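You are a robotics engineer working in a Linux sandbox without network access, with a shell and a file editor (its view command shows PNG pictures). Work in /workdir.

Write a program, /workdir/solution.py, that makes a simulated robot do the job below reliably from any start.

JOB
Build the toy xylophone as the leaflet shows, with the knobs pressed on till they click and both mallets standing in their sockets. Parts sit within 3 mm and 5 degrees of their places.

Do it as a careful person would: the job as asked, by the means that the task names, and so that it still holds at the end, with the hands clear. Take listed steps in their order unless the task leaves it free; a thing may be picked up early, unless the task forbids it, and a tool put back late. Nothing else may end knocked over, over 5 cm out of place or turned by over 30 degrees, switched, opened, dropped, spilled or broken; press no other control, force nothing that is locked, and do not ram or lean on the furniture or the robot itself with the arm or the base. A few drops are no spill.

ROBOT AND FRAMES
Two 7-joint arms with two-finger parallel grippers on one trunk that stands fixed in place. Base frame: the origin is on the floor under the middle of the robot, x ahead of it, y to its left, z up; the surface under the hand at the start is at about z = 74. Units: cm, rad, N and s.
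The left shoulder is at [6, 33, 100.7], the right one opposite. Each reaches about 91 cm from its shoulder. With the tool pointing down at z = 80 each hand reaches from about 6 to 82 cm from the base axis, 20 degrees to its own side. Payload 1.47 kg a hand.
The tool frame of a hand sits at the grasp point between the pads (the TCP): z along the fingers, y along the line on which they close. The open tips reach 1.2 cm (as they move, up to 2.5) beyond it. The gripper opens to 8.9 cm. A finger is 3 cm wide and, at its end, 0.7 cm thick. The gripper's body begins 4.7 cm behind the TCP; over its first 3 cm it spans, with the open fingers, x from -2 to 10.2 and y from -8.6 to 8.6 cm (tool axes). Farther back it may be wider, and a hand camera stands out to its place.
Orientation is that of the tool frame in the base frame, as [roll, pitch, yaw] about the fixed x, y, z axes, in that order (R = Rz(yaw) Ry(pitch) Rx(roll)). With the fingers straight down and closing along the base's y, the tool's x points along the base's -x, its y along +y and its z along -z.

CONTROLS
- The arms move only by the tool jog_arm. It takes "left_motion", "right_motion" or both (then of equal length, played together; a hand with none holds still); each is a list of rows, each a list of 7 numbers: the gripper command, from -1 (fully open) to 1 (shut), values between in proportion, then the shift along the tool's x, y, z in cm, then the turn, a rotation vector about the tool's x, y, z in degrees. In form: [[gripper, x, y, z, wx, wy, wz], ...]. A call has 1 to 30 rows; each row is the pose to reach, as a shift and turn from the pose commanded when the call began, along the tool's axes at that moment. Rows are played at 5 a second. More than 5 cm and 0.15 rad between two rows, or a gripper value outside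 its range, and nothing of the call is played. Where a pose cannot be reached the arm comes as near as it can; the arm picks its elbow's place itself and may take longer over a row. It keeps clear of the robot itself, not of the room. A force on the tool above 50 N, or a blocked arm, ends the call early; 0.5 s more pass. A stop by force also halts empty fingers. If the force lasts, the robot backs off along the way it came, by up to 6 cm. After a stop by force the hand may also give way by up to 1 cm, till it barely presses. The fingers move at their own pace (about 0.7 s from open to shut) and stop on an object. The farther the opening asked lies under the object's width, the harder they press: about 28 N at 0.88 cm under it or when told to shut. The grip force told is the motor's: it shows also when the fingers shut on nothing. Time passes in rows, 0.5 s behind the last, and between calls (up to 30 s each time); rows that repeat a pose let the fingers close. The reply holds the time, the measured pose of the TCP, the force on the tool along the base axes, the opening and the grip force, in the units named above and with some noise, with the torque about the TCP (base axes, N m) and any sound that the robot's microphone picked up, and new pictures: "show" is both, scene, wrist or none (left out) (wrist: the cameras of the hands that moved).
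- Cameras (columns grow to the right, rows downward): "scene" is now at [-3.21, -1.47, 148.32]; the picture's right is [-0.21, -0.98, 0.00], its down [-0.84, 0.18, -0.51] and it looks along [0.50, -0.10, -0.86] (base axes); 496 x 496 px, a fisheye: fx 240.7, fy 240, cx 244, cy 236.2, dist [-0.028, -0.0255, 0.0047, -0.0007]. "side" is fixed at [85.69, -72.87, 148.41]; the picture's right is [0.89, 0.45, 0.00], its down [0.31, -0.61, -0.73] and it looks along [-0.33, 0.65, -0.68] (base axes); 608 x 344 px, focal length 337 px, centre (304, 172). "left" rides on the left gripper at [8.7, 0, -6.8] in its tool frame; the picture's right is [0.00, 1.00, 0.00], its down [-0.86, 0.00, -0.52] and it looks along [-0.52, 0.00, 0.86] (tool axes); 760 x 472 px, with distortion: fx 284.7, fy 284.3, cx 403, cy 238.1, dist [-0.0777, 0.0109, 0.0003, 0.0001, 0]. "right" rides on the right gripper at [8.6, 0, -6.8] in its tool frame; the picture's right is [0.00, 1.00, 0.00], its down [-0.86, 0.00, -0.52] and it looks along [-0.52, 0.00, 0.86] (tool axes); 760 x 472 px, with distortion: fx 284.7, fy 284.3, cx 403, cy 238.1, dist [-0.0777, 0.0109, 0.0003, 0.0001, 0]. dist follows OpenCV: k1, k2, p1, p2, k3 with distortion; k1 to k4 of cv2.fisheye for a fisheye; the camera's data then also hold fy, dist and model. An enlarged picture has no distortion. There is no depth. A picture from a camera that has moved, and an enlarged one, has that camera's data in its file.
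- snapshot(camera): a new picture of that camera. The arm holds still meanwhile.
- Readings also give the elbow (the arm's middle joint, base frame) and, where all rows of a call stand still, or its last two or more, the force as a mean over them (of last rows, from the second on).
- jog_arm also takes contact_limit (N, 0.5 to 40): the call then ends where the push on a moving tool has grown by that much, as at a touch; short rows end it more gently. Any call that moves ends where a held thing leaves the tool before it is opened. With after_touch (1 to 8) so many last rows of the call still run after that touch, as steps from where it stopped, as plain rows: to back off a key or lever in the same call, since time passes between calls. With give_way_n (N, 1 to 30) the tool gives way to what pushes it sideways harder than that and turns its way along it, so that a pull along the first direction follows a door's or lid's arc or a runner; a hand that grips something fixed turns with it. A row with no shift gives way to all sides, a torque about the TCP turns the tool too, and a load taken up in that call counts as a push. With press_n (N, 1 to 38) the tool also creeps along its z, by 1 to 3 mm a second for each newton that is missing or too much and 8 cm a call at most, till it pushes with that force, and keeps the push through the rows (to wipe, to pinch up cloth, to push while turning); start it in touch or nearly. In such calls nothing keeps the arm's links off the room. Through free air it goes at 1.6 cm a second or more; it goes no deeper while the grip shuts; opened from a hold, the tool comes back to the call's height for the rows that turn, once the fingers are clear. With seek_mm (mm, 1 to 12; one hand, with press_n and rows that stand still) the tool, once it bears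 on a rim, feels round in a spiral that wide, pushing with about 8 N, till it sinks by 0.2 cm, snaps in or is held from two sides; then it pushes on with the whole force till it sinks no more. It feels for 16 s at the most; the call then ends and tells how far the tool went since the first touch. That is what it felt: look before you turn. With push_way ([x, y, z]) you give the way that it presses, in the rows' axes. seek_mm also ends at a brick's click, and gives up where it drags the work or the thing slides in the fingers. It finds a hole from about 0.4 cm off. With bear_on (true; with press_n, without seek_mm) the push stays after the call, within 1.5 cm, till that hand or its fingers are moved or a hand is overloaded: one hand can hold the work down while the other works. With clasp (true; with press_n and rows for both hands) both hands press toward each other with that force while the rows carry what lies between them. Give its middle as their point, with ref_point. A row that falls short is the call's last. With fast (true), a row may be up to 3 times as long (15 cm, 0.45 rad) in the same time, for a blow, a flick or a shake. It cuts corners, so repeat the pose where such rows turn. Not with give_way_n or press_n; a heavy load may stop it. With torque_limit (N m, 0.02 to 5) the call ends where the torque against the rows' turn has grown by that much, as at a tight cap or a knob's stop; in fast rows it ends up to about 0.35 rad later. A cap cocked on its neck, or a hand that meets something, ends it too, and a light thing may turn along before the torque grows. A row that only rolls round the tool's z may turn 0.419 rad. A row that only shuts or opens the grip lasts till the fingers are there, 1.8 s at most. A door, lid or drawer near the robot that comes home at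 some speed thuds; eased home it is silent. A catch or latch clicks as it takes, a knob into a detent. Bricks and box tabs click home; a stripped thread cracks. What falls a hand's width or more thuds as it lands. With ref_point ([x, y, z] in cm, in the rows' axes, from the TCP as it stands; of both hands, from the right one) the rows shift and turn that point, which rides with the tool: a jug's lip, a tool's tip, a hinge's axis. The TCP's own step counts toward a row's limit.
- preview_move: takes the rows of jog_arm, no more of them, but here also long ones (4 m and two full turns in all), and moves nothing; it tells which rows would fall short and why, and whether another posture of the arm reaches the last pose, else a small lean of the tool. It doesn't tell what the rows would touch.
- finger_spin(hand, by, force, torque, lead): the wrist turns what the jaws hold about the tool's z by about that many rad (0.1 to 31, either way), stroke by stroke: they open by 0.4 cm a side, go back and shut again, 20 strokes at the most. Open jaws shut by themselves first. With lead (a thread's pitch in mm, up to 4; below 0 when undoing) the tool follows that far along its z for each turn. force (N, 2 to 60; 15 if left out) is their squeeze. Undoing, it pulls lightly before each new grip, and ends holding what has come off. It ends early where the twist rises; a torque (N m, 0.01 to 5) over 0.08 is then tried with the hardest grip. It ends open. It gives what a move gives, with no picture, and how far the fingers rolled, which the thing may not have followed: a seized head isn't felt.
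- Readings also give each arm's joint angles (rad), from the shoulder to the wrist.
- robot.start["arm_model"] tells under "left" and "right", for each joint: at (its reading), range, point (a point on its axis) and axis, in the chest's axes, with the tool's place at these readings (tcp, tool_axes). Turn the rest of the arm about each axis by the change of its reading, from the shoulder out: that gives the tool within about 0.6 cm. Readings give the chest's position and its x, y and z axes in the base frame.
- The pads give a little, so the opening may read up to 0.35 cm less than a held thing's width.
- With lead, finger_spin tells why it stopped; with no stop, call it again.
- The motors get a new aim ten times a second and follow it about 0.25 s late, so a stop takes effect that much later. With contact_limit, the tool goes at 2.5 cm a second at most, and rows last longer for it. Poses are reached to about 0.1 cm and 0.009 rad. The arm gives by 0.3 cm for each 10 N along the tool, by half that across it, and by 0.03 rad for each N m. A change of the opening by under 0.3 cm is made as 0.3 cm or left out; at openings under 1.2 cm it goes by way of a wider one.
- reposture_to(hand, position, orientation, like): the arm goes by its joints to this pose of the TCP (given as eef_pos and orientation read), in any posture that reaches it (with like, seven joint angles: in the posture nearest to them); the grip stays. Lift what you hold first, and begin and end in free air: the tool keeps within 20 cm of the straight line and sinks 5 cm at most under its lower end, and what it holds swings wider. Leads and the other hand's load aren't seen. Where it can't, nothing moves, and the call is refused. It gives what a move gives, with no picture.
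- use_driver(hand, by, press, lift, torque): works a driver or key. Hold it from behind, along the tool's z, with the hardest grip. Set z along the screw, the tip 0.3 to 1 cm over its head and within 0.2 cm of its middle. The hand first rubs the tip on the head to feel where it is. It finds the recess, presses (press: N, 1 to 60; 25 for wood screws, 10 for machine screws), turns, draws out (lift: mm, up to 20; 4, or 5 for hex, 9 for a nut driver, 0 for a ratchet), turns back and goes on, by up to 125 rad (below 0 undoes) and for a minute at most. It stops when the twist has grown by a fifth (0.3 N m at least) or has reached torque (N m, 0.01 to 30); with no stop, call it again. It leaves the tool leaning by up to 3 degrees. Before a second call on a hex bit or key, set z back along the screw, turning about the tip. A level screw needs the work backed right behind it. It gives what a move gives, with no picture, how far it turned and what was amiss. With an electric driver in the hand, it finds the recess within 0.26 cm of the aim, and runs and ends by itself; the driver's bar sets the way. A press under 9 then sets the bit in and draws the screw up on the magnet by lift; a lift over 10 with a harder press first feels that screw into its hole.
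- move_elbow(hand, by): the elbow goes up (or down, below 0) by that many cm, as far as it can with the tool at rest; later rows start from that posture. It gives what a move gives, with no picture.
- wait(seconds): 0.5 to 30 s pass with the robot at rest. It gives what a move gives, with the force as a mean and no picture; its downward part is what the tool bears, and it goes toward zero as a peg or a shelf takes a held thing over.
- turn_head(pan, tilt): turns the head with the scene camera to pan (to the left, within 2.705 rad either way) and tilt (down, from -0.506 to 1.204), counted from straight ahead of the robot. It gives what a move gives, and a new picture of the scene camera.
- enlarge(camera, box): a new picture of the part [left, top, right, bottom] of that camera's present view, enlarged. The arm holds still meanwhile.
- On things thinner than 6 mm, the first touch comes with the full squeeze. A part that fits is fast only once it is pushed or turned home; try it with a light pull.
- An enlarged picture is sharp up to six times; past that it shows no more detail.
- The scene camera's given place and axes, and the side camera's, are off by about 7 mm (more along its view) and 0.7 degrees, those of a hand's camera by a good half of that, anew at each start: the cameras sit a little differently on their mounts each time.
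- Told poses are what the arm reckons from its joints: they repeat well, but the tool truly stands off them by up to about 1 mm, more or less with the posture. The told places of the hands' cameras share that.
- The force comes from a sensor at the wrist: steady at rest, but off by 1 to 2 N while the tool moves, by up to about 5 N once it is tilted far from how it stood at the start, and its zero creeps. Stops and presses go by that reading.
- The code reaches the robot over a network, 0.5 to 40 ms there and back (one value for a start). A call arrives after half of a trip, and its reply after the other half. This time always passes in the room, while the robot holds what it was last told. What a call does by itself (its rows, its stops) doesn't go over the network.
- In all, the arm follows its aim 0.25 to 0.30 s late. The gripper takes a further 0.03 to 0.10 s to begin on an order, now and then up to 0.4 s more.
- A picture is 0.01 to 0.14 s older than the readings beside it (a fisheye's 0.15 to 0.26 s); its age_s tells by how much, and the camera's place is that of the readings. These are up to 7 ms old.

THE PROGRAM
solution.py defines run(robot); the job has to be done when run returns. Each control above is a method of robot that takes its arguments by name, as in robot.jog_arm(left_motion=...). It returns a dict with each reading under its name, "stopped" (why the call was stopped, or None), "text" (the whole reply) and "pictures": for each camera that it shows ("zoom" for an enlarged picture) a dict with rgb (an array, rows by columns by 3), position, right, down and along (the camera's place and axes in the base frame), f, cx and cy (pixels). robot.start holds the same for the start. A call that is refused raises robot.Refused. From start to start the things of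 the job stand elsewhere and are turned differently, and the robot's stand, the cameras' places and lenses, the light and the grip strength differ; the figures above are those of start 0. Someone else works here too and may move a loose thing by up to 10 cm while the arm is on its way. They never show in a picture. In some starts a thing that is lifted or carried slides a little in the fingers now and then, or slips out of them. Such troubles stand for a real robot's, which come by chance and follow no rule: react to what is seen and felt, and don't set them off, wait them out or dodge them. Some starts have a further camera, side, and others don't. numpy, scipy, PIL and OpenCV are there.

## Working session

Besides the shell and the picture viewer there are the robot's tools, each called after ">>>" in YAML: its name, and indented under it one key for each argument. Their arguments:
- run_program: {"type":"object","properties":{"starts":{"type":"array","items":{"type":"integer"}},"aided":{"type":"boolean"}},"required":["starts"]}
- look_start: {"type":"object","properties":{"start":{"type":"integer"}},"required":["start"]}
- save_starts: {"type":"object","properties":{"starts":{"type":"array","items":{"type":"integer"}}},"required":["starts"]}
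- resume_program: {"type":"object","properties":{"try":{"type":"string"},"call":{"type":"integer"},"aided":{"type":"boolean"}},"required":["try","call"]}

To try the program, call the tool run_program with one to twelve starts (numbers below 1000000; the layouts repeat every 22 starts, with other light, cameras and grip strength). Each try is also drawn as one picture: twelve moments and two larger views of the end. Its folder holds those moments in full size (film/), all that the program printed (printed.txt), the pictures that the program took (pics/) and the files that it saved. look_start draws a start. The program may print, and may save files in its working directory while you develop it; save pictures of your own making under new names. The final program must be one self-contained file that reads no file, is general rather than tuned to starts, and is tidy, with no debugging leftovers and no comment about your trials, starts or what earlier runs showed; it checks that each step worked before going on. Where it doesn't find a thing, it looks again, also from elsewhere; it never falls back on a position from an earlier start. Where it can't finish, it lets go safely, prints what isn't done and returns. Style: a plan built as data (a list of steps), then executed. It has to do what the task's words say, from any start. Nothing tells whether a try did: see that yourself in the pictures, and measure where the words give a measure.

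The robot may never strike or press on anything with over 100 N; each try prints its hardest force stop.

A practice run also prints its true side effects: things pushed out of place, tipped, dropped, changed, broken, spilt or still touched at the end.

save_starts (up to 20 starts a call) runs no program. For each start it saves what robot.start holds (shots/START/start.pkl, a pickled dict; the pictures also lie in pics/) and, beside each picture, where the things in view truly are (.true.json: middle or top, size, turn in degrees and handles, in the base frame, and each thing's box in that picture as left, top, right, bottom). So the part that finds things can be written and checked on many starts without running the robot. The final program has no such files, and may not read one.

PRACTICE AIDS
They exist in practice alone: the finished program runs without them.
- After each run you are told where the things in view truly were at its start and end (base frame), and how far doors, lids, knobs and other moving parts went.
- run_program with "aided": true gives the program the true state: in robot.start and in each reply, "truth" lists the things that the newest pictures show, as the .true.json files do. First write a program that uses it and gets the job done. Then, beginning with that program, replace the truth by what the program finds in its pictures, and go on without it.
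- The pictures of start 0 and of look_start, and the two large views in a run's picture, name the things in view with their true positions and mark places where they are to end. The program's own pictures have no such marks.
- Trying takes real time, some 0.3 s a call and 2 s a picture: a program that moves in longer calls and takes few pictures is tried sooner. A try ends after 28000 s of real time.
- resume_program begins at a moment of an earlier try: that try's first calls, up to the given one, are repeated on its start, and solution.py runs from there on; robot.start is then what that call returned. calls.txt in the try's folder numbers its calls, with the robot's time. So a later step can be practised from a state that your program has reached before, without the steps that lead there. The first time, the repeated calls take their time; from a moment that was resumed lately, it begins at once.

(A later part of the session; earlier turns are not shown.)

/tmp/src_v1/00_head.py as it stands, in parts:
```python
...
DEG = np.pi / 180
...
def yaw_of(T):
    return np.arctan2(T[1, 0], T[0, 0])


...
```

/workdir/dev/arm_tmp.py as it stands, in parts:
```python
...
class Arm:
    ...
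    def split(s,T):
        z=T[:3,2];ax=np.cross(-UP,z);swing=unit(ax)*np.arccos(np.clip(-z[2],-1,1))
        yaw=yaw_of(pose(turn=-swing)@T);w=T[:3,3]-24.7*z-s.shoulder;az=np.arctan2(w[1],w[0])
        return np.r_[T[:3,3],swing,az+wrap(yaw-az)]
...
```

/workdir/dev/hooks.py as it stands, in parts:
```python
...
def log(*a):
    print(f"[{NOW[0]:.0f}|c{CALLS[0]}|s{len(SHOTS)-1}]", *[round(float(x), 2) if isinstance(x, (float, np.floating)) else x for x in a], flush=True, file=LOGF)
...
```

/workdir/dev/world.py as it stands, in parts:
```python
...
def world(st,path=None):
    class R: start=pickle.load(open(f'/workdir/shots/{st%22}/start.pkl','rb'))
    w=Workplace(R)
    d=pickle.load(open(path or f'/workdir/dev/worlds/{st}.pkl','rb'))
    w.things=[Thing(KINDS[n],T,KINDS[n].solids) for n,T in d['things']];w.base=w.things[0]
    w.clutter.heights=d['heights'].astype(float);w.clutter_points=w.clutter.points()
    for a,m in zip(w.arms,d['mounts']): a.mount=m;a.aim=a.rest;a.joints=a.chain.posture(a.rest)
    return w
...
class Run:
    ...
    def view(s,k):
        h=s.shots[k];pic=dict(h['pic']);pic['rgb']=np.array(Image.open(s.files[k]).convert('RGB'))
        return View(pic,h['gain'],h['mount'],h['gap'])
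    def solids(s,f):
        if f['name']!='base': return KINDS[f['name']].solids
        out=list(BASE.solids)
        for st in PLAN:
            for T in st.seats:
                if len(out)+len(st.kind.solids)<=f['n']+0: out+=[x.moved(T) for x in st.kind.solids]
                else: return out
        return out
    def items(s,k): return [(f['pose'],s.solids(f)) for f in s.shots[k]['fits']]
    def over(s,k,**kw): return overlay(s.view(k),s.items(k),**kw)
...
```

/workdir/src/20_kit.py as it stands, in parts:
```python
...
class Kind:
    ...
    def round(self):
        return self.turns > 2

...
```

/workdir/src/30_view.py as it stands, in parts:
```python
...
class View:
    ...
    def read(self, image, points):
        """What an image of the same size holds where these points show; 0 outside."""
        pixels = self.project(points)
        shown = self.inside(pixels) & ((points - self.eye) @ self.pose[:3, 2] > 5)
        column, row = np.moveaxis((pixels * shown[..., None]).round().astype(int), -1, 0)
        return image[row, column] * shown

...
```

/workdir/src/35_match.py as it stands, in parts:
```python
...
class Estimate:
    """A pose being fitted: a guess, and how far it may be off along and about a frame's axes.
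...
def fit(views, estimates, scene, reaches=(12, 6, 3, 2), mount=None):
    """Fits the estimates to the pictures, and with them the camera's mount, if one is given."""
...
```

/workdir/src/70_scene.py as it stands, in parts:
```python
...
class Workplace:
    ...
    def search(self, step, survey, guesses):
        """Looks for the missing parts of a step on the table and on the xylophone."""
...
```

```bash
cd /workdir && cat src/80_skill.py src/90_run.py; cat dev/hooks.py dev/run_b.py dev/ed.py dev/world.py
```

```text
# ---------------------------------------------------------------- handling a part

TOUCH = 3.0                 # N
CLEAR = 0.7                 # the height over its posts at which a part is lined up at last
NUDGES = (0, 0, 0.15, -0.15)
SEATED = 0.5                # a part that sits no higher than this is on its posts


def misfit(kind, A, B):
    """How far the ends, or the foot, of a part lie apart in two poses: level, and in height."""
    ends = kind.spine(2, 0.85)[:1 if kind.round else 2]
    offs = [apply(A, ends) - apply(T, ends) for T in kind.alike(B)]
    return min((norm(off[:, :2], 1).max(), np.abs(off[:, 2]).max()) for off in offs)


def poise(workplace, thing, place):
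    """Brings the handier hand over a place on a part, with its fingers shut; gives that arm."""
    ways = []
    for arm in workplace.arms:
        obstacles = workplace.obstacles(arm, thing)
        ways += [(hand_cost(arm, obstacles, T, 0.0) + np.dot(apart(arm.aim, T), (0.02, 0.2)), arm, T)
                 for yaw in np.arange(-180, 180, 30) * DEG for T in [tool(place, yaw)]]
    for _, arm, T in sorted((way for way in ways if way[0] < np.inf), key=lambda way: way[0]):
        with contextlib.suppress(NoWay):
            workplace.park(workplace.arms[arm is workplace.arms[0]])
            arm.grip(0.0)
            workplace.travel(arm, raised(T, 2.5))
            return arm
    raise Trouble(f"no hand gets over the {thing.kind.name}")


def press_home(workplace, thing, seat, step):
    """Feels with shut fingertips that a part is in its seat, and presses it till it clicks."""
    kind, base = thing.kind, workplace.base
    tap = apply(seat, (0 if kind.round else 1.4, 0, kind.bounds[1, 2] + tip_of(0)))
    arm = poise(workplace, thing, apply(base.pose, tap))
    workplace.sight_base([arm.look()], without=[thing])
    top = tool(apply(base.pose, tap), yaw_of(arm.aim))
    arm.glide(raised(top, 1.5))
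    unloaded = arm.force
    there = abs(arm.feel(raised(top, -SEATED), TOUCH, 0.1) - SEATED) < SEATED
    log(" tap", arm.side, arm.measured[2, 3] - top[2, 3])  #dbg
    if there and step.click and not any(arm.press(unloaded) for _ in range(3)):
        print(f"A {kind.name} was pressed as hard as the arm may, but no click was heard.")
    arm.glide(raised(top, SIGHT))
    if there:
        workplace.book(thing, seat)
    workplace.park(arm)
    if not there:
        raise Trouble(f"the {kind.name} does not sit right")


class Errand:
    """One move being made. `held` is the pose of the part in the frame of the tool."""

    def __init__(self, workplace, move):
        self.workplace, self.move = workplace, move
        self.arm, self.thing, self.kind = move.arm, move.thing, move.thing.kind
        self.seat = inv(workplace.base.pose) @ move.goal
        self.held = None

    @property
    def holding(self):
        hold = self.move.hold
        return not self.arm.opening and hold.width - 0.5 < self.arm.gap < hold.span + 0.3

    def take(self):
        """Looks at the part from close by, grips it and lifts it."""
        workplace, move, arm, thing = self.workplace, self.move, self.arm, self.thing
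        workplace.park(arm, move.swivel)
        arm.grip(move.opening)
        workplace.travel(arm, move.pick(HOVER))
        lean, view, fits = 0.02 if self.kind is MALLET else 0.003, arm.look(), []
        for reaches in (WIDE_SEARCH, WIDE_SEARCH[2:]):
            fits.append(resting(move.start, thing.solids, (1.5, 1.5, 0.05, lean, lean, 0.1)))
            fit([view], fits[-1:], workplace.scene(thing), reaches)
        part = max(fits, key=lambda estimate: estimate.share)
        log(" at pick", part.share, part.change[:6] * SHOW, part.doubt[:2], "wide", fits[0].share)  #dbg
        if part.share < self.kind.proof or (move.step is not LAY_DOWN and part.doubt[:2].max() > 0.6):
            raise Trouble(f"the {self.kind.name} is not where it was")
        move.start = raised(part.pose, move.start[2, 3] - part.pose[2, 3])
        arm.glide(move.pick(HOVER - 1))
        if arm.feel(move.pick(), TOUCH + 1, 0.5) < 0.25:
            arm.grip(0.0)
        log(" gap", arm.gap, arm.force)  #dbg
        if self.holding:
            self.held = inv(move.hold.after)
        else:
            arm.grip(move.opening)
        arm.glide(move.pick(HOVER), 1.5)
        if not self.holding:
            raise Trouble(f"the fingers did not get hold of the {self.kind.name}")

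    def inspect(self, with_base=False):
        """Sees how the part lies in the fingers; gives its pose, and that of its seat."""
        workplace, hold, view = self.workplace, self.move.hold, self.arm.look()
        guess, base = view.tool @ inv(hold.after), workplace.base.pose
        pads = guess @ pose(apply(hold.after, (0, 0, tip_of(hold.width) - 0.5)))
        sways = (0.05 if self.thing.tidy else 0.15,) * 2 if self.kind is MALLET else (0.005, 0.02)
        part = Estimate(guess, (0.3, 0.15, 0.15, *sways, 0.02), self.thing.solids, pads)
        if with_base:
            base = workplace.sight_base([view], part, without=[self.thing])
        else:
            fit([view], [part], workplace.scene(self.thing), WIDE_SEARCH)
        log(" held", part.share, part.change[:6] * SHOW, "true", true_change(self.kind, guess, pads))  #dbg
        if not self.holding or part.share < self.kind.proof:
            raise Trouble(f"the {self.kind.name} is not in the fingers as it should be")
        self.held = inv(view.tool) @ part.pose
        return part.pose, base @ self.seat

    def bring(self, T):
        """Carries the part to a pose."""
        self.workplace.travel(self.arm, T @ inv(self.held), self.thing,
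                              [self.kind.bulk.moved(self.held)])

    def line_up(self):
        """Holds the part just over its posts; gives the pose of the tool that seats it."""
        arm = self.arm
        for look in range(4):
            part, seat = self.inspect(with_base=True)
            if self.kind.round:
                seat = seat @ spun(yaw_of(inv(seat) @ part))
            home = seat @ inv(part) @ arm.aim
            error = misfit(self.kind, part, seat)[0]
            log("   misfit", error, "height", part[2, 3] - seat[2, 3])  #dbg
            arm.glide(raised(home, self.move.step.lead + CLEAR))
            if look and error < 0.12:
                break
        return home

    def lower(self, home):
        """Lets the part down over its posts; tells whether it went onto them."""
        arm, step = self.arm, self.move.step
        goal = raised(home, step.drop)
        f0 = arm.force  #dbg
        height = step.drop + arm.feel(goal, TOUCH, 0.2)
        log(" lower", height, arm.force - f0)  #dbg
        if height > step.lead - 0.45:
            return False
        if height > max(step.drop, 0.2) + 0.1 and not step.click:
            height = step.drop + arm.feel(goal, 10, 0.2)
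            log(" lower", height, arm.force - f0)  #dbg
        return height < max(step.drop, 0.2) + 0.3

    def let_go(self, step):
        self.arm.grip(self.move.hold.width + RELEASE_SLACK)
        self.held = None
        self.arm.glide(withdrawn(self.arm.aim, step), 1.5)

    def looks_seated(self):
        """Whether a picture shows the part in its seat beyond doubt."""
        lean = 0.04 if self.kind is MALLET else 0.02
        part = resting(self.thing.pose, self.thing.solids, (0.5, 0.5, 0.3, lean, lean, 0.05))
        base = self.workplace.sight_base([self.arm.look()], part, without=[self.thing])
        aside, above = misfit(self.kind, part.pose, base @ self.seat)
        log(" seated", part.share, aside, above, "tilt", np.arccos(min(1, part.pose[2, 2])) / DEG, true_of(self.kind, self.thing.place) if self.kind is MALLET else "")  #dbg
        if part.share > self.kind.proof and aside > 0.8:
            raise Trouble(f"the {self.kind.name} lies beside its seat")
        return part.share > self.kind.proof and max(aside, above) < 0.4

    def put_in(self):
        """Puts the part into its seat, and makes sure that it sits there."""
        workplace, arm, step = self.workplace, self.arm, self.move.step
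        self.inspect()
        self.bring(raised(workplace.base.pose @ self.seat, step.lead + SIGHT))
        for nudge in NUDGES:
            home = shifted(self.line_up(), nudge * unit(arm.aim[:3, 0] * (1, 1, 0)))
            if nudge:
                arm.glide(raised(home, step.lead + CLEAR))
            if self.lower(home):
                break
            arm.glide(raised(home, step.lead + CLEAR), 0.5)
        else:
            raise Trouble(f"the {self.kind.name} does not go into its seat")
        self.let_go(step)
        self.thing.pose = workplace.base.pose @ self.seat
        if not step.click and self.looks_seated():
            workplace.book(self.thing, self.seat)
        else:
            press_home(workplace, self.thing, self.seat, step)

    def put_down(self, T):
        """Lowers the part till it touches, or to a pose, and lets go of it."""
        self.arm.feel(raised(T @ inv(self.held), -0.05), TOUCH, 0.4)
        self.thing.pose = self.arm.aim @ self.held
        self.let_go(LAY_DOWN)

    def make(self):
        """Makes the move; tells whether it is known afterwards how the part lies."""
        move, toppled = self.move, self.thing.toppled
        self.take()
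        if move.step is LAY_DOWN:
            self.bring(raised(move.goal, SIGHT))
            self.put_down(move.goal)
            self.thing.pose, self.thing.fetched = move.goal, True
        else:
            self.put_in()
        self.workplace.park(self.arm, move.swivel)
        return not (toppled and move.step is LAY_DOWN)

    def give_up(self):
        """If the hand still has the part, it takes it back, or else puts it down where it is."""
        if self.held is None or self.arm.gap < 0.3:
            return
        back = self.move.start
        try:
            self.bring(raised(back, SIGHT + 2 * (self.kind is MALLET)))
        except Trouble:
            back = self.arm.aim @ self.held
            back = raised(back, TABLE_Z - self.kind.foot(back))
        if self.arm.gap > 0.3:
            self.put_down(back)


# ---------------------------------------------------------------- the job

PATIENCE = 10               # after so many tries for one seat, the job is given up


def press_if_threaded(workplace, step, things):
    """Finishes a part that has fallen into a seat; tells whether there was one."""
    for thing, seat in itertools.product(things, workplace.free_seats(step)):
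        if max(misfit(step.kind, thing.pose, seat)) < SEATED:
            press_home(workplace, thing, inv(workplace.base.pose) @ seat, step)
            return True
    return False


def fill_seat(workplace, step):
    """Fills one seat of a step, looking the table over anew after each setback."""
    seated, setbacks, doubted, sure = len(workplace.seated), 0, None, True
    for _ in range(PATIENCE):
        errand = None
        try:
            if not sure:
                workplace.look_again(step, setbacks - 1, doubted)
            things = [thing for thing in workplace.things if thing.kind is step.kind]
            if not press_if_threaded(workplace, step, things):
                move = Planner(workplace, setbacks).choose(things, workplace.free_seats(step), step)
                if not move:
                    raise Trouble(f"no {step.kind.name} was found within reach")
                errand, doubted = Errand(workplace, move), move.thing
                mark(workplace, move)  #dbg
                sure = errand.make()
        except Trouble as trouble:
            log("TROUBLE", trouble)  #dbg
            print(f"Setback: {trouble}.")
            setbacks, sure = setbacks + 1, False
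            if errand:
                errand.give_up()
        if len(workplace.seated) > seated:
            return
    raise Trouble(f"no {step.kind.name} could be fitted")


def run(robot):
    workplace = Workplace(robot)
    steps = list(PLAN)
    try:
        workplace.get_ready()
        while steps:
            while workplace.free_seats(steps[0]):
                fill_seat(workplace, steps[0])
            del steps[0]
        print("The xylophone is built.")
    except (Trouble, robot.Refused) as trouble:
        print(f"Stopped: {trouble}. Not fitted:", ", ".join(step.kind.name for step in steps))
    for arm in workplace.arms:
        with contextlib.suppress(Trouble):
            workplace.park(arm)


import pickle, time
np.set_printoptions(precision=2, suppress=True, linewidth=200)
SHOTS, NOW, CALLS, MARKS = [], [0.0], [0], {}
SHOW = np.array([1, 1, 1, 57.3, 57.3, 57.3])
LOGF = open("log.txt", "w") if "OFFLINE" not in globals() else None
def log(*a):
    print(f"[{NOW[0]:.0f}|c{CALLS[0]}|s{len(SHOTS)-1}]", *[round(float(x), 2) if isinstance(x, (float, np.floating)) else x for x in a], flush=True, file=LOGF)
def note(arm, reply):
    NOW[0] = reply["time_s"]; CALLS[0] += NOW[0] > 0
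    odd = [l for l in reply["text"].split("\n") if l and not l.startswith(("left_", "right_", "time_s", "chest", "head", "stopped", "truth")) and "picture" not in l and "joints allow" not in l]
    stop = reply["stopped"] or ""
    if "as much as was asked" in stop and len(stop) < 190: stop = ""
    if (stop or odd) and reply["time_s"] > 0: log("  !", arm.side, stop[:200], [o[:200] for o in odd], arm.force)
def true_change(kind, guess, frame):
    truth = SHOTS[-1].get("truth")
    if not truth: return ""
    truth = truth["things"] if isinstance(truth, dict) else truth
    mid = apply(guess, kind.bounds.mean(0))
    near = min((t for t in truth if kind.name in t["name"]), key=lambda t: norm(t["centre"] - mid), default=None)
    if near is None or norm(near["centre"] - mid) > 8: return "-"
    return f"{(near['centre'] - mid) @ frame[:3, :3]} t{near['tilt']}"
VERBOSE = False
def true_of(kind, place):
    for shot in SHOTS[::-1][:4]:
        truth = shot.get("truth")
        if not truth: return ""
        truth = truth["things"] if isinstance(truth, dict) else truth
        for t in truth:
            if kind.name in t["name"] and norm(t["centre"] - place) < 6: return f"true {t['centre']} t{t['tilt']} y{t['yaw']}"
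    return "-"
def mark(w, move):
    log("MOVE", describe(move))
    MARKS[CALLS[0]] = dict(dump(w), seated=[(k.name, s) for k, s in w.seated], gains=[a.gain for a in w.arms], aims=[a.aim for a in w.arms], openings=[a.opening for a in w.arms], fetched=[t.fetched for t in w.things])
def keep(arm, picture):
    SHOTS.append(dict(side=arm.side, pic={k: v for k, v in picture.items() if k != "rgb"}, gap=arm.gap, gain=arm.gain, mount=arm.mount, q=arm.joints, aim=arm.aim, call=CALLS[0], truth=arm.reply.get("truth"), fits=[]))
def fitted(views, e):
    if len(views) == 1 and SHOTS and np.allclose(views[0].eye, (views[0].told @ SHOTS[-1]["mount"])[:3, 3]) and np.allclose(views[0].told[:3, 3], SHOTS[-1]["pic"]["position"]):
        name = next((k.name for k in (BASE, LEAFLET, HOLDER, *PARTS) if k.solids[0] is e.solids[0]), None)
        SHOTS[-1]["fits"].append(dict(name=name, n=len(e.solids), guess=e.guess, pose=e.pose, share=e.share, frame=e.frame, spread=e.spread))
def dump(w):
    return dict(things=[(t.kind.name, t.pose) for t in w.things], heights=w.clutter.heights.astype(np.uint8), mounts=[a.mount for a in w.arms], joints=[a.joints for a in w.arms])
def describe(m):
    h=m.hold;y,p,r=tool_angles(h.after)/DEG;sk=yaw_of(h.before@inv(h.after))/DEG
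    return f'{m.thing.kind.name} {m.arm.side[0]} c{m.cost:.0f} p{p:.0f} o{h.after[0,3]:.0f}'+(f' r{r:.0f}' if abs(r)>1 else '')+(f' k{sk:.0f}' if abs(sk)>1 else '')+(f' s{m.swivel}' if m.swivel else '')+(' slant' if m.slant else '')+f' {m.start[0,3]:.0f},{m.start[1,3]:.0f}'+(' LAY' if m.step is LAY_DOWN else '')+f' >{m.goal[0,3]:.0f},{m.goal[1,3]:.0f}'
_run = run
def run(robot):
    try: _run(robot)
    except Exception as t:
        import traceback; log(traceback.format_exc()); print("CRASH", repr(t))
    finally:
        pickle.dump(dict(shots=SHOTS, marks=MARKS), open("log.pkl", "wb"))
def sub(f,a,b):
    f='/workdir/'+f;s=open(f).read();assert s.count(a)==1,(f,s.count(a),a);open(f,'w').write(s.replace(a,b))
def between(f,a,b,new):
    f='/workdir/'+f;s=open(f).read();assert s.count(a)==1,(f,s.count(a),a);i=s.index(a);j=s.index(b,i+1) if b else len(s);open(f,'w').write(s[:i]+new+s[j:])
exec(open('/workdir/dev/load.py').read())
KINDS={k.name:k for k in (BASE,LEAFLET,HOLDER,*PARTS)}
def world(st,path=None):
    class R: start=pickle.load(open(f'/workdir/shots/{st%22}/start.pkl','rb'))
    w=Workplace(R)
    d=pickle.load(open(path or f'/workdir/dev/worlds/{st}.pkl','rb'))
    w.things=[Thing(KINDS[n],T,KINDS[n].solids) for n,T in d['things']];w.base=w.things[0]
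    w.clutter.heights=d['heights'].astype(float);w.clutter_points=w.clutter.points()
    for a,m in zip(w.arms,d['mounts']): a.mount=m;a.aim=a.rest;a.joints=a.chain.posture(a.rest)
    return w
def topview(things,cl,S=4):
    im=cv2.applyColorMap(np.uint8(np.clip(cl.heights.reshape(len(cl.XS),-1)[::-1,::-1]*10,0,255)),cv2.COLORMAP_BONE);im=cv2.resize(im,None,fx=S/2,fy=S/2,interpolation=0)
    for t in things:
        for s in t.solids:
            p=apply(t.pose,s.points);p=np.c_[(80-p[:,1])*S,(110-p[:,0])*S].astype(np.int32)
            cv2.polylines(im,[cv2.convexHull(p)],True,tuple(int(min(255,c*1.3+20)) for c in COLOURS.get(s.material,(200,200,200))),1)
    return im
def views_of(d):
    return [View(s['pic'],s['gain'],d['mounts'][s['side']=='right'],s['gap']) for s in d['shots']]
exec(open('/workdir/dev/viz.py').read())
from PIL import Image
ASSEMBLY=list(BASE.solids)
class Run:
        s.path='/workdir/runs/'+path;s.d=pickle.load(open(s.path+'/log.pkl','rb'));s.shots=s.d['shots']
        s.files=sorted((f for f in glob.glob(s.path+'/pics/*.png') if not f.split('/')[-1].startswith('000')),key=lambda f:int(f.split('/')[-1].split('_')[0]))
    def view(s,k):
        h=s.shots[k];pic=dict(h['pic']);pic['rgb']=np.array(Image.open(s.files[k]).convert('RGB'))
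        return View(pic,h['gain'],h['mount'],h['gap'])
    def solids(s,f):
        if f['name']!='base': return KINDS[f['name']].solids
        out=list(BASE.solids)
        for st in PLAN:
            for T in st.seats:
                if len(out)+len(st.kind.solids)<=f['n']+0: out+=[x.moved(T) for x in st.kind.solids]
                else: return out
        return out
    def items(s,k): return [(f['pose'],s.solids(f)) for f in s.shots[k]['fits']]
    def over(s,k,**kw): return overlay(s.view(k),s.items(k),**kw)
def world_at(R,call):
    st=int(R.path.split('start')[-1])
    class B: start=pickle.load(open(f'/workdir/shots/{st%22}/start.pkl','rb'))
    w=Workplace(B);d=R.d['marks'][max(c for c in R.d['marks'] if c<=call)]
    w.things=[Thing(KINDS[n],T,list(KINDS[n].solids)) for n,T in d['things']];w.base=w.things[0]
    w.seated=[(KINDS[n],s) for n,s in d['seated']]
    for k,s in w.seated: w.base.solids+=[x.moved(s) for x in k.solids]
    w.clutter.heights=d['heights'].astype(float);w.clutter_points=w.clutter.points()
    for a,m,q,T in zip(w.arms,d['mounts'],d['joints'],d['aims']): a.mount=m;a.aim=T;a.joints=q
    return w
```

```bash
cd /workdir && ls runs | tail -15; grep -n -B2 -A60 "MOVE keeper" runs/016_start35/log.txt | cut -c1-190 | grep -v " press " | head -120
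```

```text
014_start29
014_start38
015_start24
016_start26
016_start27
016_start28
016_start30
016_start31
016_start32
016_start33
016_start34
016_start35
016_start37
016_start40
016_start42
167-[456|c253|s75]   base 0.84 [-0.01 -0.02 -0.  ]
168-[456|c253|s75]  seated 0.93 0.08 0.09 tilt 0.09 
169:[461|c255|s75] MOVE keeper strip l c3 p0 o4 75,24 >61,10
170-[468|c258|s76]  at pick 0.98 [ 0.1  -0.09  0.01 -0.06  0.01  0.01] [0.01 0.02] wide 0.98
171-[473|c261|s76]  gap 1.4 [ 0.   0.4 -0.2]
172-[476|c263|s77]  held 0.82 [ 0.07  0.02 -0.03 -0.   -0.09  0.42] true 
173-[483|c265|s78]   base 0.84 [ 0.03 -0.21  0.01]
174-[483|c265|s78]  held 0.87 [ 0.08  0.02 -0.05  0.    0.12  0.52] true 
175-[483|c265|s78]    misfit 0.15 height 5.05
176-[485|c267|s79]   base 0.81 [-0.01 -0.02 -0.02]
177-[485|c267|s79]  held 0.9 [ 0.08  0.02 -0.06 -0.    0.27  0.52] true 
178-[485|c267|s79]    misfit 0.07 height 2.72
179-[489|c269|s79]  lower 0.79 [-0.4  0.4  0.5]
180-[491|c270|s79]  lower 0.2 [-2.1  1.6  6.1]
181-[494|c273|s80]   base 0.83 [0.   0.04 0.03]
182-[494|c273|s80]  seated 0.96 0.2 0.32 tilt 1.38 
183:[500|c275|s80] MOVE keeper strip r c4 p0 o4 75,-11 >54,10
184-[508|c278|s81]  at pick 0.98 [-0.17 -0.03 -0.01  0.    0.   -0.48] [0.01 0.02] wide 0.98
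185-[514|c281|s81]  gap 1.4 [0.3 0.9 0.7]
186-[516|c283|s82]  held 0.83 [-0.31 -0.   -0.    0.   -0.05 -0.05] true 
187-[524|c285|s83]   base 0.46 [-0.03  0.18  0.03]
188-[524|c285|s83]  held 0.92 [-0.31 -0.   -0.04  0.    0.09 -0.07] true 
189-[524|c285|s83]    misfit 0.43 height 4.77
190-[526|c287|s84]   base 0.48 [-0.05  0.01  0.02]
191-[526|c287|s84]  held 0.94 [-0.31 -0.   -0.04  0.    0.27 -0.07] true 
192-[526|c287|s84]    misfit 0.11 height 2.7
193-[530|c289|s84]  lower 0.2 [-0.8 -0.3 -0.1]
194-[534|c292|s85]   base 0.5 [0. 0. 0.]
195-[534|c292|s85]  seated 0.98 0.04 0.12 tilt 0.25 
196-[540|c294|s85] MOVE knob l c2 p0 o0 69,42 >62,23
197-[547|c297|s86]  at pick 0.89 [ 0.03 -0.03 -0.   -0.   -0.   -0.34] [0.03 0.03] wide 0.89
198-[552|c300|s86]  gap 1.76 [-0.5 -0.6  0.4]
199-[554|c302|s87]  held 0.84 [ 0.05  0.02 -0.08 -0.    0.04 -0.  ] true 
200-[560|c304|s88]   base 0.6 [ 0.19 -0.15  0.07]
201-[560|c304|s88]  held 0.84 [ 0.05  0.02 -0.09 -0.    0.03 -0.01] true 
202-[560|c304|s88]    misfit 0.09 height 4.03
203-[562|c306|s89]   base 0.55 [ 0.   -0.05  0.06]
204-[562|c306|s89]  held 0.77 [ 0.07  0.02 -0.07 -0.    0.03 -0.01] true 
205-[562|c306|s89]    misfit 0.06 height 1.93
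206-[564|c308|s89]  lower 1.7 [ 1.8 -0.9 -6.9]
207-[566|c310|s90]   base 0.58 [-0.    0.02  0.07]
208-[566|c310|s90]  held 0.79 [ 0.07  0.02 -0.06 -0.    0.02 -0.01] true 
209-[566|c310|s90]    misfit 0.05 height 2.0
210-[568|c312|s91]   base 0.58 [0.   0.   0.07]
211-[568|c312|s91]  held 0.79 [ 0.07  0.01 -0.06 -0.    0.04 -0.01] true 
212-[568|c312|s91]    misfit 0.09 height 1.98
213-[570|c314|s91]  lower 1.7 [-0.2  1.  -7.4]
214-[573|c316|s92]   base 0.71 [ 0.01 -0.    0.07]
215-[573|c316|s92]  held 0.84 [ 0.02  0.02 -0.08 -0.    0.06 -0.01] true 
216-[573|c316|s92]    misfit 0.15 height 1.92
217-[576|c318|s93]   base 0.7 [-0.02  0.    0.05]
218-[576|c318|s93]  held 0.83 [ 0.02  0.02 -0.07 -0.    0.05 -0.01] true 
219-[576|c318|s93]    misfit 0.02 height 1.65
220-[580|c321|s93]  lower 1.7 [-0.5  0.6  0. ]
221-[581|c323|s94]   base 0.73 [-0.02 -0.05  0.07]
222-[581|c323|s94]  held 0.85 [ 0.05  0.02 -0.06  0.    0.03 -0.02] true 
223-[581|c323|s94]    misfit 0.15 height 0.78
224-[583|c325|s95]   base 0.7 [0.02 0.07 0.06]
225-[583|c325|s95]  held 0.83 [ 0.03  0.01 -0.07 -0.    0.05 -0.01] true 
226-[583|c325|s95]    misfit 0.05 height 1.74
227-[587|c328|s95]  lower 0.25 [ 0.1 -1.7  1. ]
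228-[593|c333|s96]   base 0.69 [ 0.01 -0.    0.05]
229-[598|c335|s96]  tap left 0.29
233-[601|c338|s96]   ! left  ['heard: snap'] [ 1.3 -0.2 14.9]
235-[607|c342|s96] MOVE knob l c2 p0 o0 41,45 >53,23
236-[613|c345|s97]  at pick 0.89 [ 0.12 -0.04 -0.   -0.    0.    0.09] [0.03 0.03] wide 0.89
237-[618|c348|s97]  gap 1.76 [-0.7  0.4  0. ]
238-[621|c350|s98]  held 0.87 [-0.04  0.02 -0.08  0.    0.04  0.  ] true 
239-[625|c352|s99]   base 0.79 [-0.05  0.01  0.04]
240-[625|c352|s99]  held 0.87 [-0.03  0.03 -0.08  0.    0.02  0.  ] true 
241-[625|c352|s99]    misfit 0.08 height 4.07
242-[627|c354|s100]   base 0.75 [-0.01  0.02  0.02]
243-[627|c354|s100]  held 0.84 [-0.01  0.02 -0.07  0.    0.05 -0.01] true 
```

```bash
cd /workdir && for s in 26 27 28 30 31 32 33 34 35 37 40 42; do echo "== $s"; awk '/MOVE/{k=$3} / lower /{if(k=="keeper"||k=="rail") printf "%s:%s ", substr(k,1,1), $3} / seated /{if(k=="keeper"||k=="rail") printf "[%s %s %s t%s] ", $3,$4,$5,$7} END{print ""}' runs/016_start$s/log.txt; done
```

```text
== 26
r:0.2 [0.94 0.05 0.15 t0.2] r:0.2 [0.88 0.04 0.08 t0.44] k:0.2 [0.98 0.06 0.02 t0.18] k:1.62 k:1.51 k:0.2 [0.98 0.03 0.13 t0.23] 
== 27
r:0.2 [0.93 0.06 0.21 t0.32] r:0.2 [0.92 0.08 0.19 t0.39] k:0.2 [0.98 0.09 0.04 t0.22] k:1.54 k:0.2 [0.97 0.15 0.09 t0.14] 
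== 28
r:0.2 [0.96 0.04 0.19 t0.18] r:0.2 [0.94 0.07 0.14 t0.24] k:0.2 [0.98 0.04 0.1 t0.32] k:0.2 [0.97 0.06 0.2 t0.49] 
== 30
r:0.2 [0.95 0.05 0.19 t0.33] r:0.2 [0.76 0.04 0.03 t0.12] k:0.2 [0.98 0.02 0.05 t0.01] k:0.2 [0.96 0.07 0.17 t0.21] 
== 31
r:0.2 [0.95 0.05 0.23 t0.3] r:0.2 [0.93 0.01 0.16 t0.42] k:0.2 [0.98 0.06 0.07 t0.27] k:0.2 [0.98 0.03 0.08 t0.4] 
== 32
r:0.2 [0.93 0.05 0.16 t0.27] r:0.2 [0.88 0.05 0.02 t0.17] k:0.2 [0.98 0.03 0.04 t0.13] k:0.2 [0.98 0.01 0.2 t0.33] 
== 33
r:0.2 [0.96 0.02 0.23 t0.3] r:0.2 [0.89 0.02 0.12 t0.29] k:0.2 [0.98 0.04 0.04 t0.18] k:0.2 [0.97 0.06 0.16 t0.61] 
== 34
r:0.2 [0.94 0.04 0.15 t0.32] r:0.2 [0.94 0.06 0.08 t0.31] k:1.74 k:0.2 [0.96 0.05 0.08 t0.15] k:0.2 [0.98 0.02 0.18 t0.3] 
== 35
r:4.8 r:0.2 [0.92 0.07 0.16 t0.2] r:4.88 r:4.6 r:4.86 r:3.94 r:0.2 [0.91 0.08 0.12 t0.41] k:0.79 k:0.2 [0.96 0.2 0.32 t1.38] k:0.2 [0.98 0.04 0.12 t0.25] 
== 37
r:0.2 [0.94 0.05 0.14 t0.25] r:0.2 [0.94 0.05 0.05 t0.3] k:0.2 [0.98 0.02 0.12 t0.26] k:0.2 [0.97 0.1 0.11 t0.29] 
== 40
r:0.2 [0.97 0.03 0.18 t0.28] r:0.2 [0.89 0.01 0.13 t0.61] k:0.2 [0.98 0.04 0.09 t0.22] k:0.2 [0.96 0.07 0.2 t0.44] 
== 42
r:0.2 [0.88 0.04 0.16 t0.24] r:0.2 [0.95 0.05 0.16 t0.23] k:1.48 k:0.2 [0.97 0.1 0.15 t0.32] k:0.2 [0.97 0.08 0.16 t0.32] 
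```

```bash
cd /workdir && sed -n 1,75p runs/016_start35/log.txt | cut -c1-170; cat dev/viz.py dev/load.py
```

```text
[41|c17|s7] mount left [-0.08 -0.1  -0.7  -0.17  0.19  0.12] [57.14  8.12 74.  ] -90.99 0.97
[84|c34|s15] mount right [ 0.12  0.44 -0.8  -0.35 -0.6  -0.38] [57.15  8.24 74.  ] -91.41 0.98
[90|c36|s15] stock [] base 0.96 []
[90|c36|s15] MOVE rail l c4 p0 o4 68,25 >61,10
[103|c39|s16]  at pick 0.94 [-0.08 -0.15  0.01 -0.01  0.    0.51] [0.01 0.02] wide 0.94
[109|c42|s16]  gap 1.4 [-0.7  0.4  0.4]
[111|c44|s17]  held 0.84 [ 0.1   0.02  0.05 -0.03  0.24  0.52] true 
[118|c46|s18]   base 0.96 [ 0.02  0.01 -0.05]
[118|c46|s18]  held 0.85 [ 0.11  0.02  0.05 -0.05  0.18  0.53] true 
[118|c46|s18]    misfit 0.2 height 7.98
[121|c48|s19]   base 0.96 [-0.    0.01 -0.07]
[121|c48|s19]  held 0.86 [ 0.11  0.02  0.04 -0.06  0.15  0.52] true 
[121|c48|s19]    misfit 0.07 height 5.65
[123|c50|s19]  lower 4.8 [-0.6 -0.3 -0.2]
[125|c52|s20]   base 0.96 [ 0.01  0.05 -0.07]
[125|c52|s20]  held 0.83 [ 0.11  0.02  0.05 -0.05  0.18  0.59] true 
[125|c52|s20]    misfit 0.07 height 5.56
[127|c54|s21]   base 0.95 [ 0.01  0.35 -0.01]
[127|c54|s21]  held 0.85 [ 0.11  0.02  0.04 -0.04  0.22  0.57] true 
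[127|c54|s21]    misfit 0.37 height 5.6
[129|c56|s22]   base 0.96 [-0.01 -0.35 -0.07]
[129|c56|s22]  held 0.82 [ 0.11  0.02  0.06 -0.05  0.22  0.56] true 
[129|c56|s22]    misfit 0.32 height 5.64
[131|c58|s23]   base 0.96 [ 0.01  0.03 -0.07]
[131|c58|s23]  held 0.85 [ 0.11  0.02  0.03 -0.02  0.29  0.56] true 
[131|c58|s23]    misfit 0.08 height 5.61
[138|c60|s23]  lower 0.2 [-0.9  0.   1.3]
[142|c63|s24]   base 0.96 [ 0.02 -0.05 -0.05]
[142|c63|s24]  seated 0.92 0.07 0.16 tilt 0.2 
[147|c65|s24] MOVE rail r c4 p10 o4 69,-8 >54,10
[155|c68|s25]  at pick 0.96 [-0.19  0.06  0.   -0.   -0.01 -0.44] [0.01 0.02] wide 0.96
[160|c71|s25]  gap 1.4 [ 0.   0.1 -0.3]
[164|c73|s26]  held 0.89 [-0.13 -0.01 -0.01  0.06  0.1   0.  ] true 
[168|c75|s27]   base 0.92 [-0.07  0.22  0.06]
[168|c75|s27]  held 0.81 [-0.13 -0.01 -0.01  0.07  0.02 -0.06] true 
[168|c75|s27]    misfit 0.33 height 8.01
[170|c77|s28]   base 0.9 [-0.03 -0.02  0.06]
[170|c77|s28]  held 0.84 [-0.13 -0.01  0.    0.08  0.17 -0.06] true 
[170|c77|s28]    misfit 0.04 height 5.59
[173|c79|s28]  lower 4.88 [-0.4 -0.8  0.5]
[175|c81|s29]   base 0.91 [0.01 0.   0.08]
[175|c81|s29]  held 0.84 [-0.13 -0.01 -0.    0.07  0.15 -0.09] true 
[175|c81|s29]    misfit 0.02 height 5.4
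[177|c83|s30]   base 0.91 [0.02 0.02 0.07]
[177|c83|s30]  held 0.84 [-0.13 -0.01 -0.01  0.07  0.07 -0.09] true 
[177|c83|s30]    misfit 0.03 height 5.59
[180|c85|s30]  lower 4.6 [ 0.2 -0.3  0.4]
[182|c87|s31]   base 0.9 [-0.01 -0.02  0.08]
[182|c87|s31]  held 0.85 [-0.13 -0.01 -0.    0.08  0.1  -0.09] true 
[182|c87|s31]    misfit 0.04 height 5.63
[184|c89|s32]   base 0.9 [-0.    0.    0.08]
[184|c89|s32]  held 0.86 [-0.13 -0.01  0.01  0.07  0.09 -0.1 ] true 
[184|c89|s32]    misfit 0.04 height 5.65
[187|c92|s32]  lower 4.86 [ 0.4 -0.9  0.2]
[189|c94|s33]   base 0.9 [0.02 0.01 0.08]
[189|c94|s33]  held 0.85 [-0.13 -0.01 -0.01  0.07  0.05 -0.1 ] true 
[189|c94|s33]    misfit 0.13 height 5.53
[191|c96|s34]   base 0.86 [-0.   -0.02  0.08]
[191|c96|s34]  held 0.83 [-0.13 -0.01 -0.01  0.07  0.02 -0.1 ] true 
[191|c96|s34]    misfit 0.04 height 5.57
[195|c99|s34]  lower 3.94 [ 0.3  1.  -0.2]
[200|c100|s34]  lower 0.2 [0.6 0.2 0.6]
[204|c103|s35]   base 0.95 [-0.04 -0.01  0.07]
[204|c103|s35]  seated 0.91 0.08 0.12 tilt 0.41 
[209|c104|s35] MOVE red bar l c2 p10 o-0 54,34 >57,20
[214|c107|s36]  at pick 0.88 [ 0.06 -0.08 -0.01 -0.   -0.02  0.39] [0.02 0.01] wide 0.88
[219|c110|s36]  gap 2.4 [-0.1 -0.1  0.1]
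[222|c112|s37]  held 0.89 [-0.06  0.01 -0.06 -0.   -0.03  0.71] true 
[225|c114|s38]   base 0.85 [ 0.18 -0.16  0.02]
[225|c114|s38]  held 0.92 [-0.07  0.01 -0.06  0.    0.    0.67] true 
[225|c114|s38]    misfit 0.18 height 4.63
[228|c116|s39]   base 0.8 [-0.01  0.    0.  ]
[228|c116|s39]  held 0.92 [-0.07  0.01 -0.07  0.    0.01  0.65] true 
[228|c116|s39]    misfit 0.06 height 2.27
[230|c118|s39]  lower 0.95 [0.3 0.3 0. ]
def overlay(v,items,scene=(),reach=3,S=3,crop=True,lines=False):
    im=cv2.resize(np.clip(v.rgb,0,255).astype(np.uint8),None,fx=S,fy=S,interpolation=cv2.INTER_CUBIC);allp=[]
    for T,sol in items:
        sc=list(scene)+[i for i in items if i[1] is not sol or i[0] is not T]
        for p in clear_outline(v,T,sol,sc,3.0 if len(sol)<5 else 5.0)[1]: cv2.circle(im,tuple(((p+.5)*S).astype(int)),1,(255,255,255),-1);allp.append(p)
        m=match(v,T,sol,sc,reach)
        for p,e,n in zip(v.project(apply(T,m.points)),m.errors(T),m.normals):
            q=((p+.5)*S).astype(int);cv2.line(im,tuple(q),tuple((q-n*e*S*5).astype(int)),(255,0,0),1);cv2.circle(im,tuple(q),1,(0,0,255),-1)
    if crop and allp:
        a=np.maximum(0,(np.min(allp,0)-15)*S).astype(int);b=((np.max(allp,0)+15)*S).astype(int);im=im[a[1]:b[1],a[0]:b[0]]
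    return im
def labelim(v):
    return np.array(list(COLOURS.values())+[(255,0,255)],np.uint8)[v.labels]
import pickle,sys,glob,time,json
sys.path.insert(0,'/workdir/dev');from mont import mont
OFFLINE=1
exec(compile(''.join(open(f).read() for f in sorted(glob.glob('/workdir/src/*.py'))+['/workdir/dev/hooks.py']),'solution','exec'))
np.set_printoptions(precision=2,suppress=True,linewidth=200)
```

```bash
cd /workdir && cat dev/mont.py; cat > /tmp/a.py <<'E'
exec(open('/workdir/dev/world.py').read())
R=Run('016_start35')
ims=[R.over(k,S=1,crop=False) for k in (19,28,33,23)]
Image.fromarray(np.vstack([np.hstack(ims[:2]),np.hstack(ims[2:])])).save('/workdir/dev/a.png')
for k in (19,20,21,23,28,33):
    v=R.view(k); f=R.shots[k]['fits']
    for x in f: print(k,x['name'],x['pose'][:3,3],yaw_of(x['pose'])/DEG)
    e=[Estimate(x['pose'],x['spread'][:6],R.solids(x),x['frame']) for x in f]
    fit([v],e,[],(3,2)); print([x.doubt[:3] for x in e])
E
python3 /tmp/a.py
```

```text
import numpy as np,cv2
def mont(ims,cols=3,path='/workdir/dev/a.png',w=500,labels=None):
    out=[]
    for k,im in enumerate(ims):
        h=int(w*472/760);s=min(w/im.shape[1],h/im.shape[0])
        r=cv2.resize(im,None,fx=s,fy=s,interpolation=cv2.INTER_AREA if s<1 else cv2.INTER_CUBIC);c=np.zeros((h,w,3),np.uint8);c[:min(h,r.shape[0]),:min(w,r.shape[1])]=r[:h,:w]
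        if labels: cv2.putText(c,str(labels[k]),(3,16),0,.55,(255,255,0),2)
        out.append(c)
    while len(out)%cols: out.append(out[0]*0)
    cv2.imwrite(path,np.vstack([np.hstack(out[i:i+cols]) for i in range(0,len(out),cols)])[:,:,::-1])
19 rail [60.63  9.76 81.18] -95.16856598980718
19 base [57.14  8.13 73.93] -90.96572295013857
[array([0.02, 0.01, 0.1 ]), array([0.01, 0.16, 0.06])]
20 rail [60.66  9.8  81.09] -95.11267396034903
20 base [57.15  8.18 73.93] -90.98626842362206
[array([0.02, 0.01, 0.1 ]), array([0.01, 0.15, 0.06])]
21 rail [60.64  9.81 81.18] -94.62370724481862
21 base [57.16  8.53 73.99] -90.99251337034849
[array([0.02, 0.01, 0.1 ]), array([0.01, 0.17, 0.06])]
23 rail [60.65  9.85 81.15] -94.63034748034445
23 base [57.15  8.21 73.93] -90.99863399714428
[array([0.02, 0.01, 0.1 ]), array([0.01, 0.15, 0.06])]
28 rail [53.68 10.16 81.26] 92.58636190699464
28 base [57.08  8.36 74.06] -91.42207209292775
[array([0.02, 0.01, 0.09]), array([0.02, 0.01, 0.04])]
33 rail [53.61 10.27 81.21] 92.54627357347786
33 base [57.1   8.38 74.08] -91.41780420304771
[array([0.02, 0.01, 0.09]), array([0.02, 0.01, 0.04])]
```

View /workdir/dev/a.png

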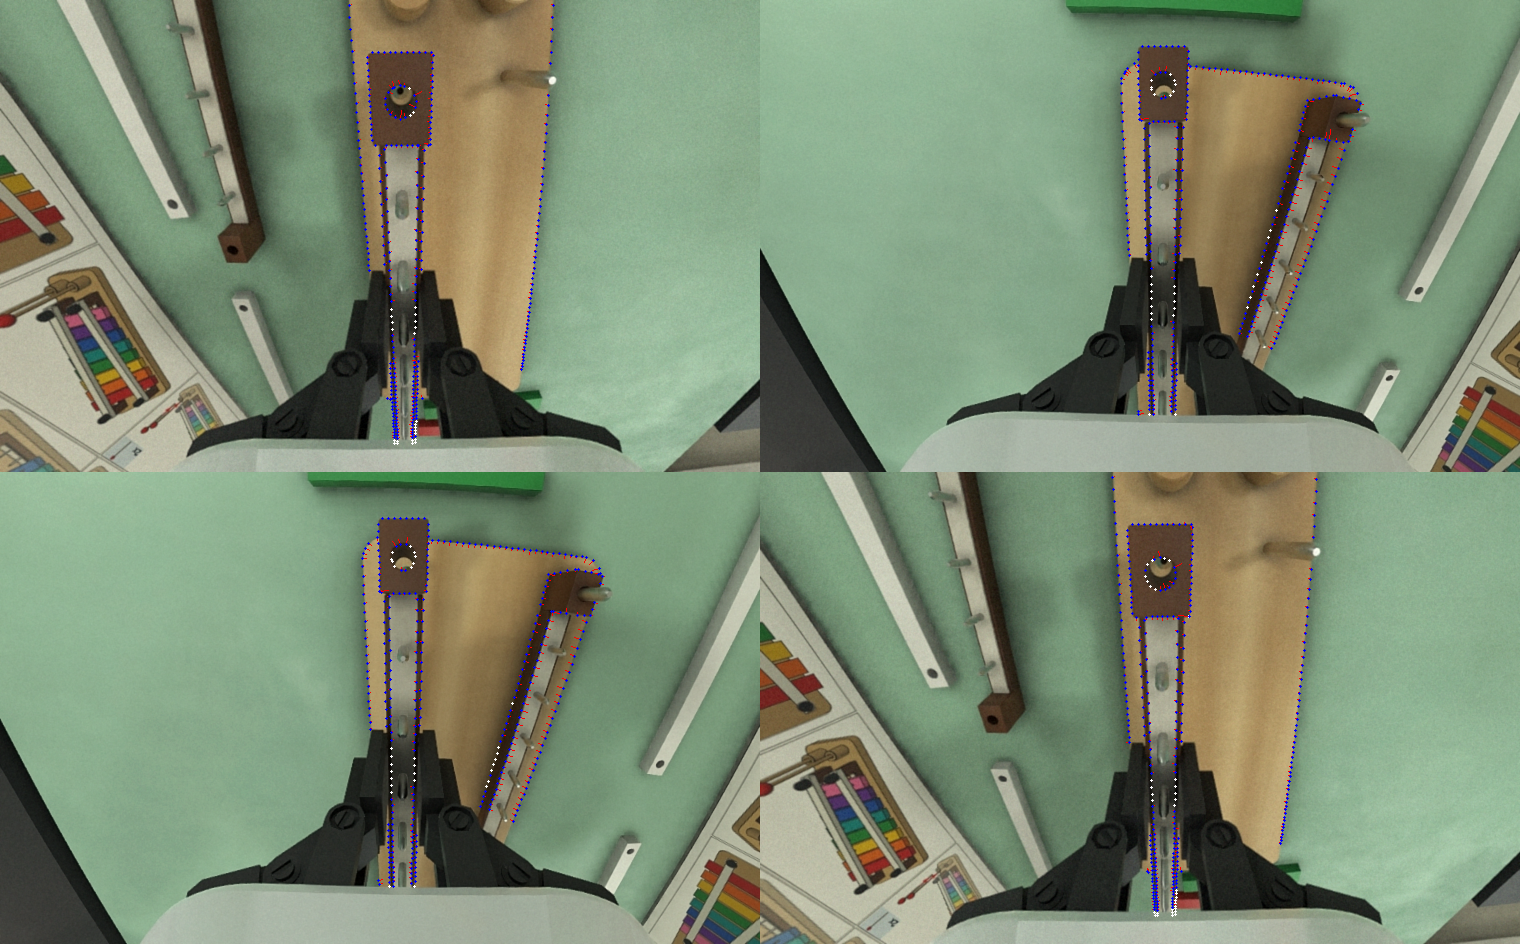

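```bash
cd /workdir && for s in 26 27 28 30 31 32 33 34 35 37 40 42; do grep " mount " runs/016_start$s/log.txt | cut -d' ' -f2- | sed "s/^/$s /"; done; cat > /tmp/b.py <<'E'
import re,numpy as np,collections
for s in (26,27,28,30,31,32,33,34,35,37,40,42):
    side=None;D=collections.defaultdict(list);first=False
    for l in open(f'/workdir/runs/016_start{s}/log.txt'):
        if 'MOVE' in l:
            m=re.search(r'MOVE (.*) ([lr]) c',l);kind,side=m.groups();first='LAY' not in l
        elif ' held ' in l and first:
            v=np.array(re.search(r'held \S+ \[(.*?)\]',l).group(1).split(),float);first=False
            if 'bar' in kind or kind in('rail','keeper strip'): D[side].append(v)
            if kind=='knob': D[side+'k'].append(v)
    print(s,{k:(len(v),np.median(v,0).round(2).tolist()) for k,v in sorted(D.items()) if len(k)==1}, {k:np.median(v,0)[:3].round(2).tolist() for k,v in D.items() if len(k)==2})
E
python3 /tmp/b.py
```

```text
26 mount left [ 0.2  -0.47  0.03  0.09  0.12  0.05] [56.7   1.46 74.  ] -89.34 0.98
26 mount right [ 0.08 -0.6  -0.3   0.27 -0.14 -0.1 ] [56.81  1.54 74.  ] -89.26 0.96
27 mount left [ 0.5  -0.07 -1.01  0.04 -0.17 -0.14] [46.14  1.06 74.  ] -33.12 0.99
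27 mount right [-0.5  -0.16 -0.78  0.05  0.12  0.11] [46.11  1.06 74.  ] -32.31 0.98
28 mount left [-0.09 -0.24 -0.22  0.33  0.08  0.06] [53.57 -7.92 74.  ] -87.1 0.99
28 mount right [-0.11  0.11 -0.83 -0.23 -0.06 -0.03] [53.47 -7.94 74.  ] -87.29 0.99
30 mount left [-0.18 -0.3   0.48  0.25 -0.17 -0.09] [45.41  0.34 74.  ] 2.68 0.99
30 mount right [ 0.21  0.07 -0.04 -0.08  0.06  0.01] [45.49  0.33 74.  ] 2.21 0.99
31 mount left [-0.12 -0.06  0.19  0.18  0.19  0.12] [48.16 -3.21 74.  ] -74.39 0.99
31 mount right [ 0.39  0.12 -0.5  -0.48 -0.12 -0.1 ] [48.13 -3.15 74.  ] -73.83 0.99
32 mount left [-0.12  0.2  -0.15  0.31 -0.3  -0.17] [47.07  6.95 74.  ] -155.92 0.99
32 mount right [ 0.13 -0.04  0.5   0.11 -0.09 -0.06] [47.03  6.93 74.  ] -155.9 0.99
33 mount left [ 0.39 -0.18  0.53  0.06 -0.01 -0.04] [51.09  7.33 74.  ] -95.79 0.99
33 mount right [ 0.08  0.2  -0.02  0.1  -0.07 -0.05] [51.07  7.19 74.  ] -95.77 0.99
34 mount left [-0.03  0.08 -0.77  0.05 -0.05 -0.03] [44.72 -4.93 74.  ] 143.31 0.99
34 mount right [-0.19 -0.57 -0.02 -0.06  0.09  0.07] [44.65 -4.93 74.  ] 142.94 0.99
35 mount left [-0.08 -0.1  -0.7  -0.17  0.19  0.12] [57.14  8.12 74.  ] -90.99 0.97
35 mount right [ 0.12  0.44 -0.8  -0.35 -0.6  -0.38] [57.15  8.24 74.  ] -91.41 0.98
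37 mount left [ 0.87 -0.01  0.17  0.15 -0.14 -0.16] [46.58 -4.15 74.  ] -149.33 0.99
37 mount right [-0.08 -0.36 -0.09  0.23  0.02  0.02] [46.47 -4.19 74.  ] -149.31 0.99
40 mount left [ 0.15 -0.34 -0.57 -0.   -0.1  -0.07] [ 49.09 -11.65  74.  ] -176.34 0.99
40 mount right [ 0.1   0.19  0.05 -0.63 -0.04 -0.04] [ 49.17 -11.68  74.  ] -176.62 0.99
42 mount left [-0.14 -0.34 -0.09  0.2  -0.3  -0.17] [46.07 -8.08 74.  ] -58.57 0.98
42 mount right [ 0.11 -0.06  0.31 -0.39  0.46  0.27] [46.01 -7.95 74.  ] -58.55 0.98Traceback (most recent call last):
  File "/tmp/b.py", line 8, in <module>
    v=np.array(re.search(r'held \S+ \[(.*?)\]',l).group(1).split(),float);first=False
               ^^^^^^^^^^^^^^^^^^^^^^^^^^^^^^^^^^^^^^^^
AttributeError: 'NoneType' object has no attribute 'group'
```

```bash
cd /workdir && sed -i "s/elif ' held ' in l and first:/elif ']  held ' in l and first:/" /tmp/b.py && python3 /tmp/b.py
```

```text
26 {'l': (6, [0.06, 0.03, -0.08, 0.0, 0.05, -0.24]), 'r': (6, [0.01, -0.03, -0.02, 0.0, -0.12, -0.26])} {'lk': [-0.08, 0.03, -0.08]}
27 {'l': (6, [0.11, -0.02, -0.06, -0.0, 0.03, -0.18]), 'r': (6, [0.04, 0.01, 0.01, 0.0, 0.02, 0.56])} {'lk': [0.04, -0.02, -0.06]}
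28 {'l': (7, [-0.01, 0.04, -0.08, 0.0, 0.06, 0.08]), 'r': (5, [0.05, -0.05, 0.0, 0.0, -0.13, -0.35])} {'lk': [0.02, 0.04, -0.06]}
30 {'l': (7, [-0.01, 0.01, -0.07, 0.0, 0.16, 0.18]), 'r': (6, [-0.0, 0.03, 0.02, 0.0, -0.18, -0.25])} {'lk': [-0.09, 0.01, -0.13], 'rk': [-0.02, 0.03, -0.02]}
31 {'l': (10, [0.06, -0.03, -0.04, 0.0, -0.13, -0.08]), 'r': (3, [0.09, -0.05, 0.05, 0.0, -0.2, 0.35])} {'lk': [0.11, -0.03, -0.04]}
32 {'l': (8, [-0.02, -0.06, -0.02, 0.0, 0.04, -0.24]), 'r': (4, [0.12, -0.07, 0.04, 0.0, 0.0, -0.1])} {'lk': [0.01, -0.06, -0.05]}
33 {'l': (6, [0.05, 0.0, -0.04, 0.0, 0.25, -0.06]), 'r': (6, [0.04, 0.02, -0.0, 0.0, 0.12, -0.01])} {'lk': [-0.02, 0.01, -0.06]}
34 {'l': (7, [0.07, 0.05, -0.04, 0.0, 0.01, 0.03]), 'r': (6, [-0.01, 0.05, 0.06, 0.0, -0.17, -0.32])} {'lk': [-0.03, 0.04, -0.06]}
35 {'l': (7, [0.07, 0.02, -0.05, 0.0, -0.09, 0.61]), 'r': (5, [0.07, 0.0, 0.0, 0.01, -0.05, -0.07])} {'lk': [0.08, 0.02, -0.07]}
37 {'l': (7, [0.05, -0.01, -0.03, 0.01, -0.11, -0.09]), 'r': (5, [0.05, -0.08, 0.09, 0.0, -0.06, -0.09])} {'lk': [-0.05, 0.0, -0.04]}
40 {'l': (7, [0.05, -0.05, -0.06, 0.0, -0.04, -0.08]), 'r': (5, [0.02, -0.01, 0.03, 0.01, -0.29, -0.19])} {'lk': [-0.04, -0.05, -0.04]}
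42 {'l': (5, [0.07, -0.05, -0.06, 0.0, 0.15, 0.1]), 'r': (8, [0.04, -0.02, 0.07, 0.01, -0.11, 0.14])} {'lk': [0.04, -0.06, -0.04]}
```

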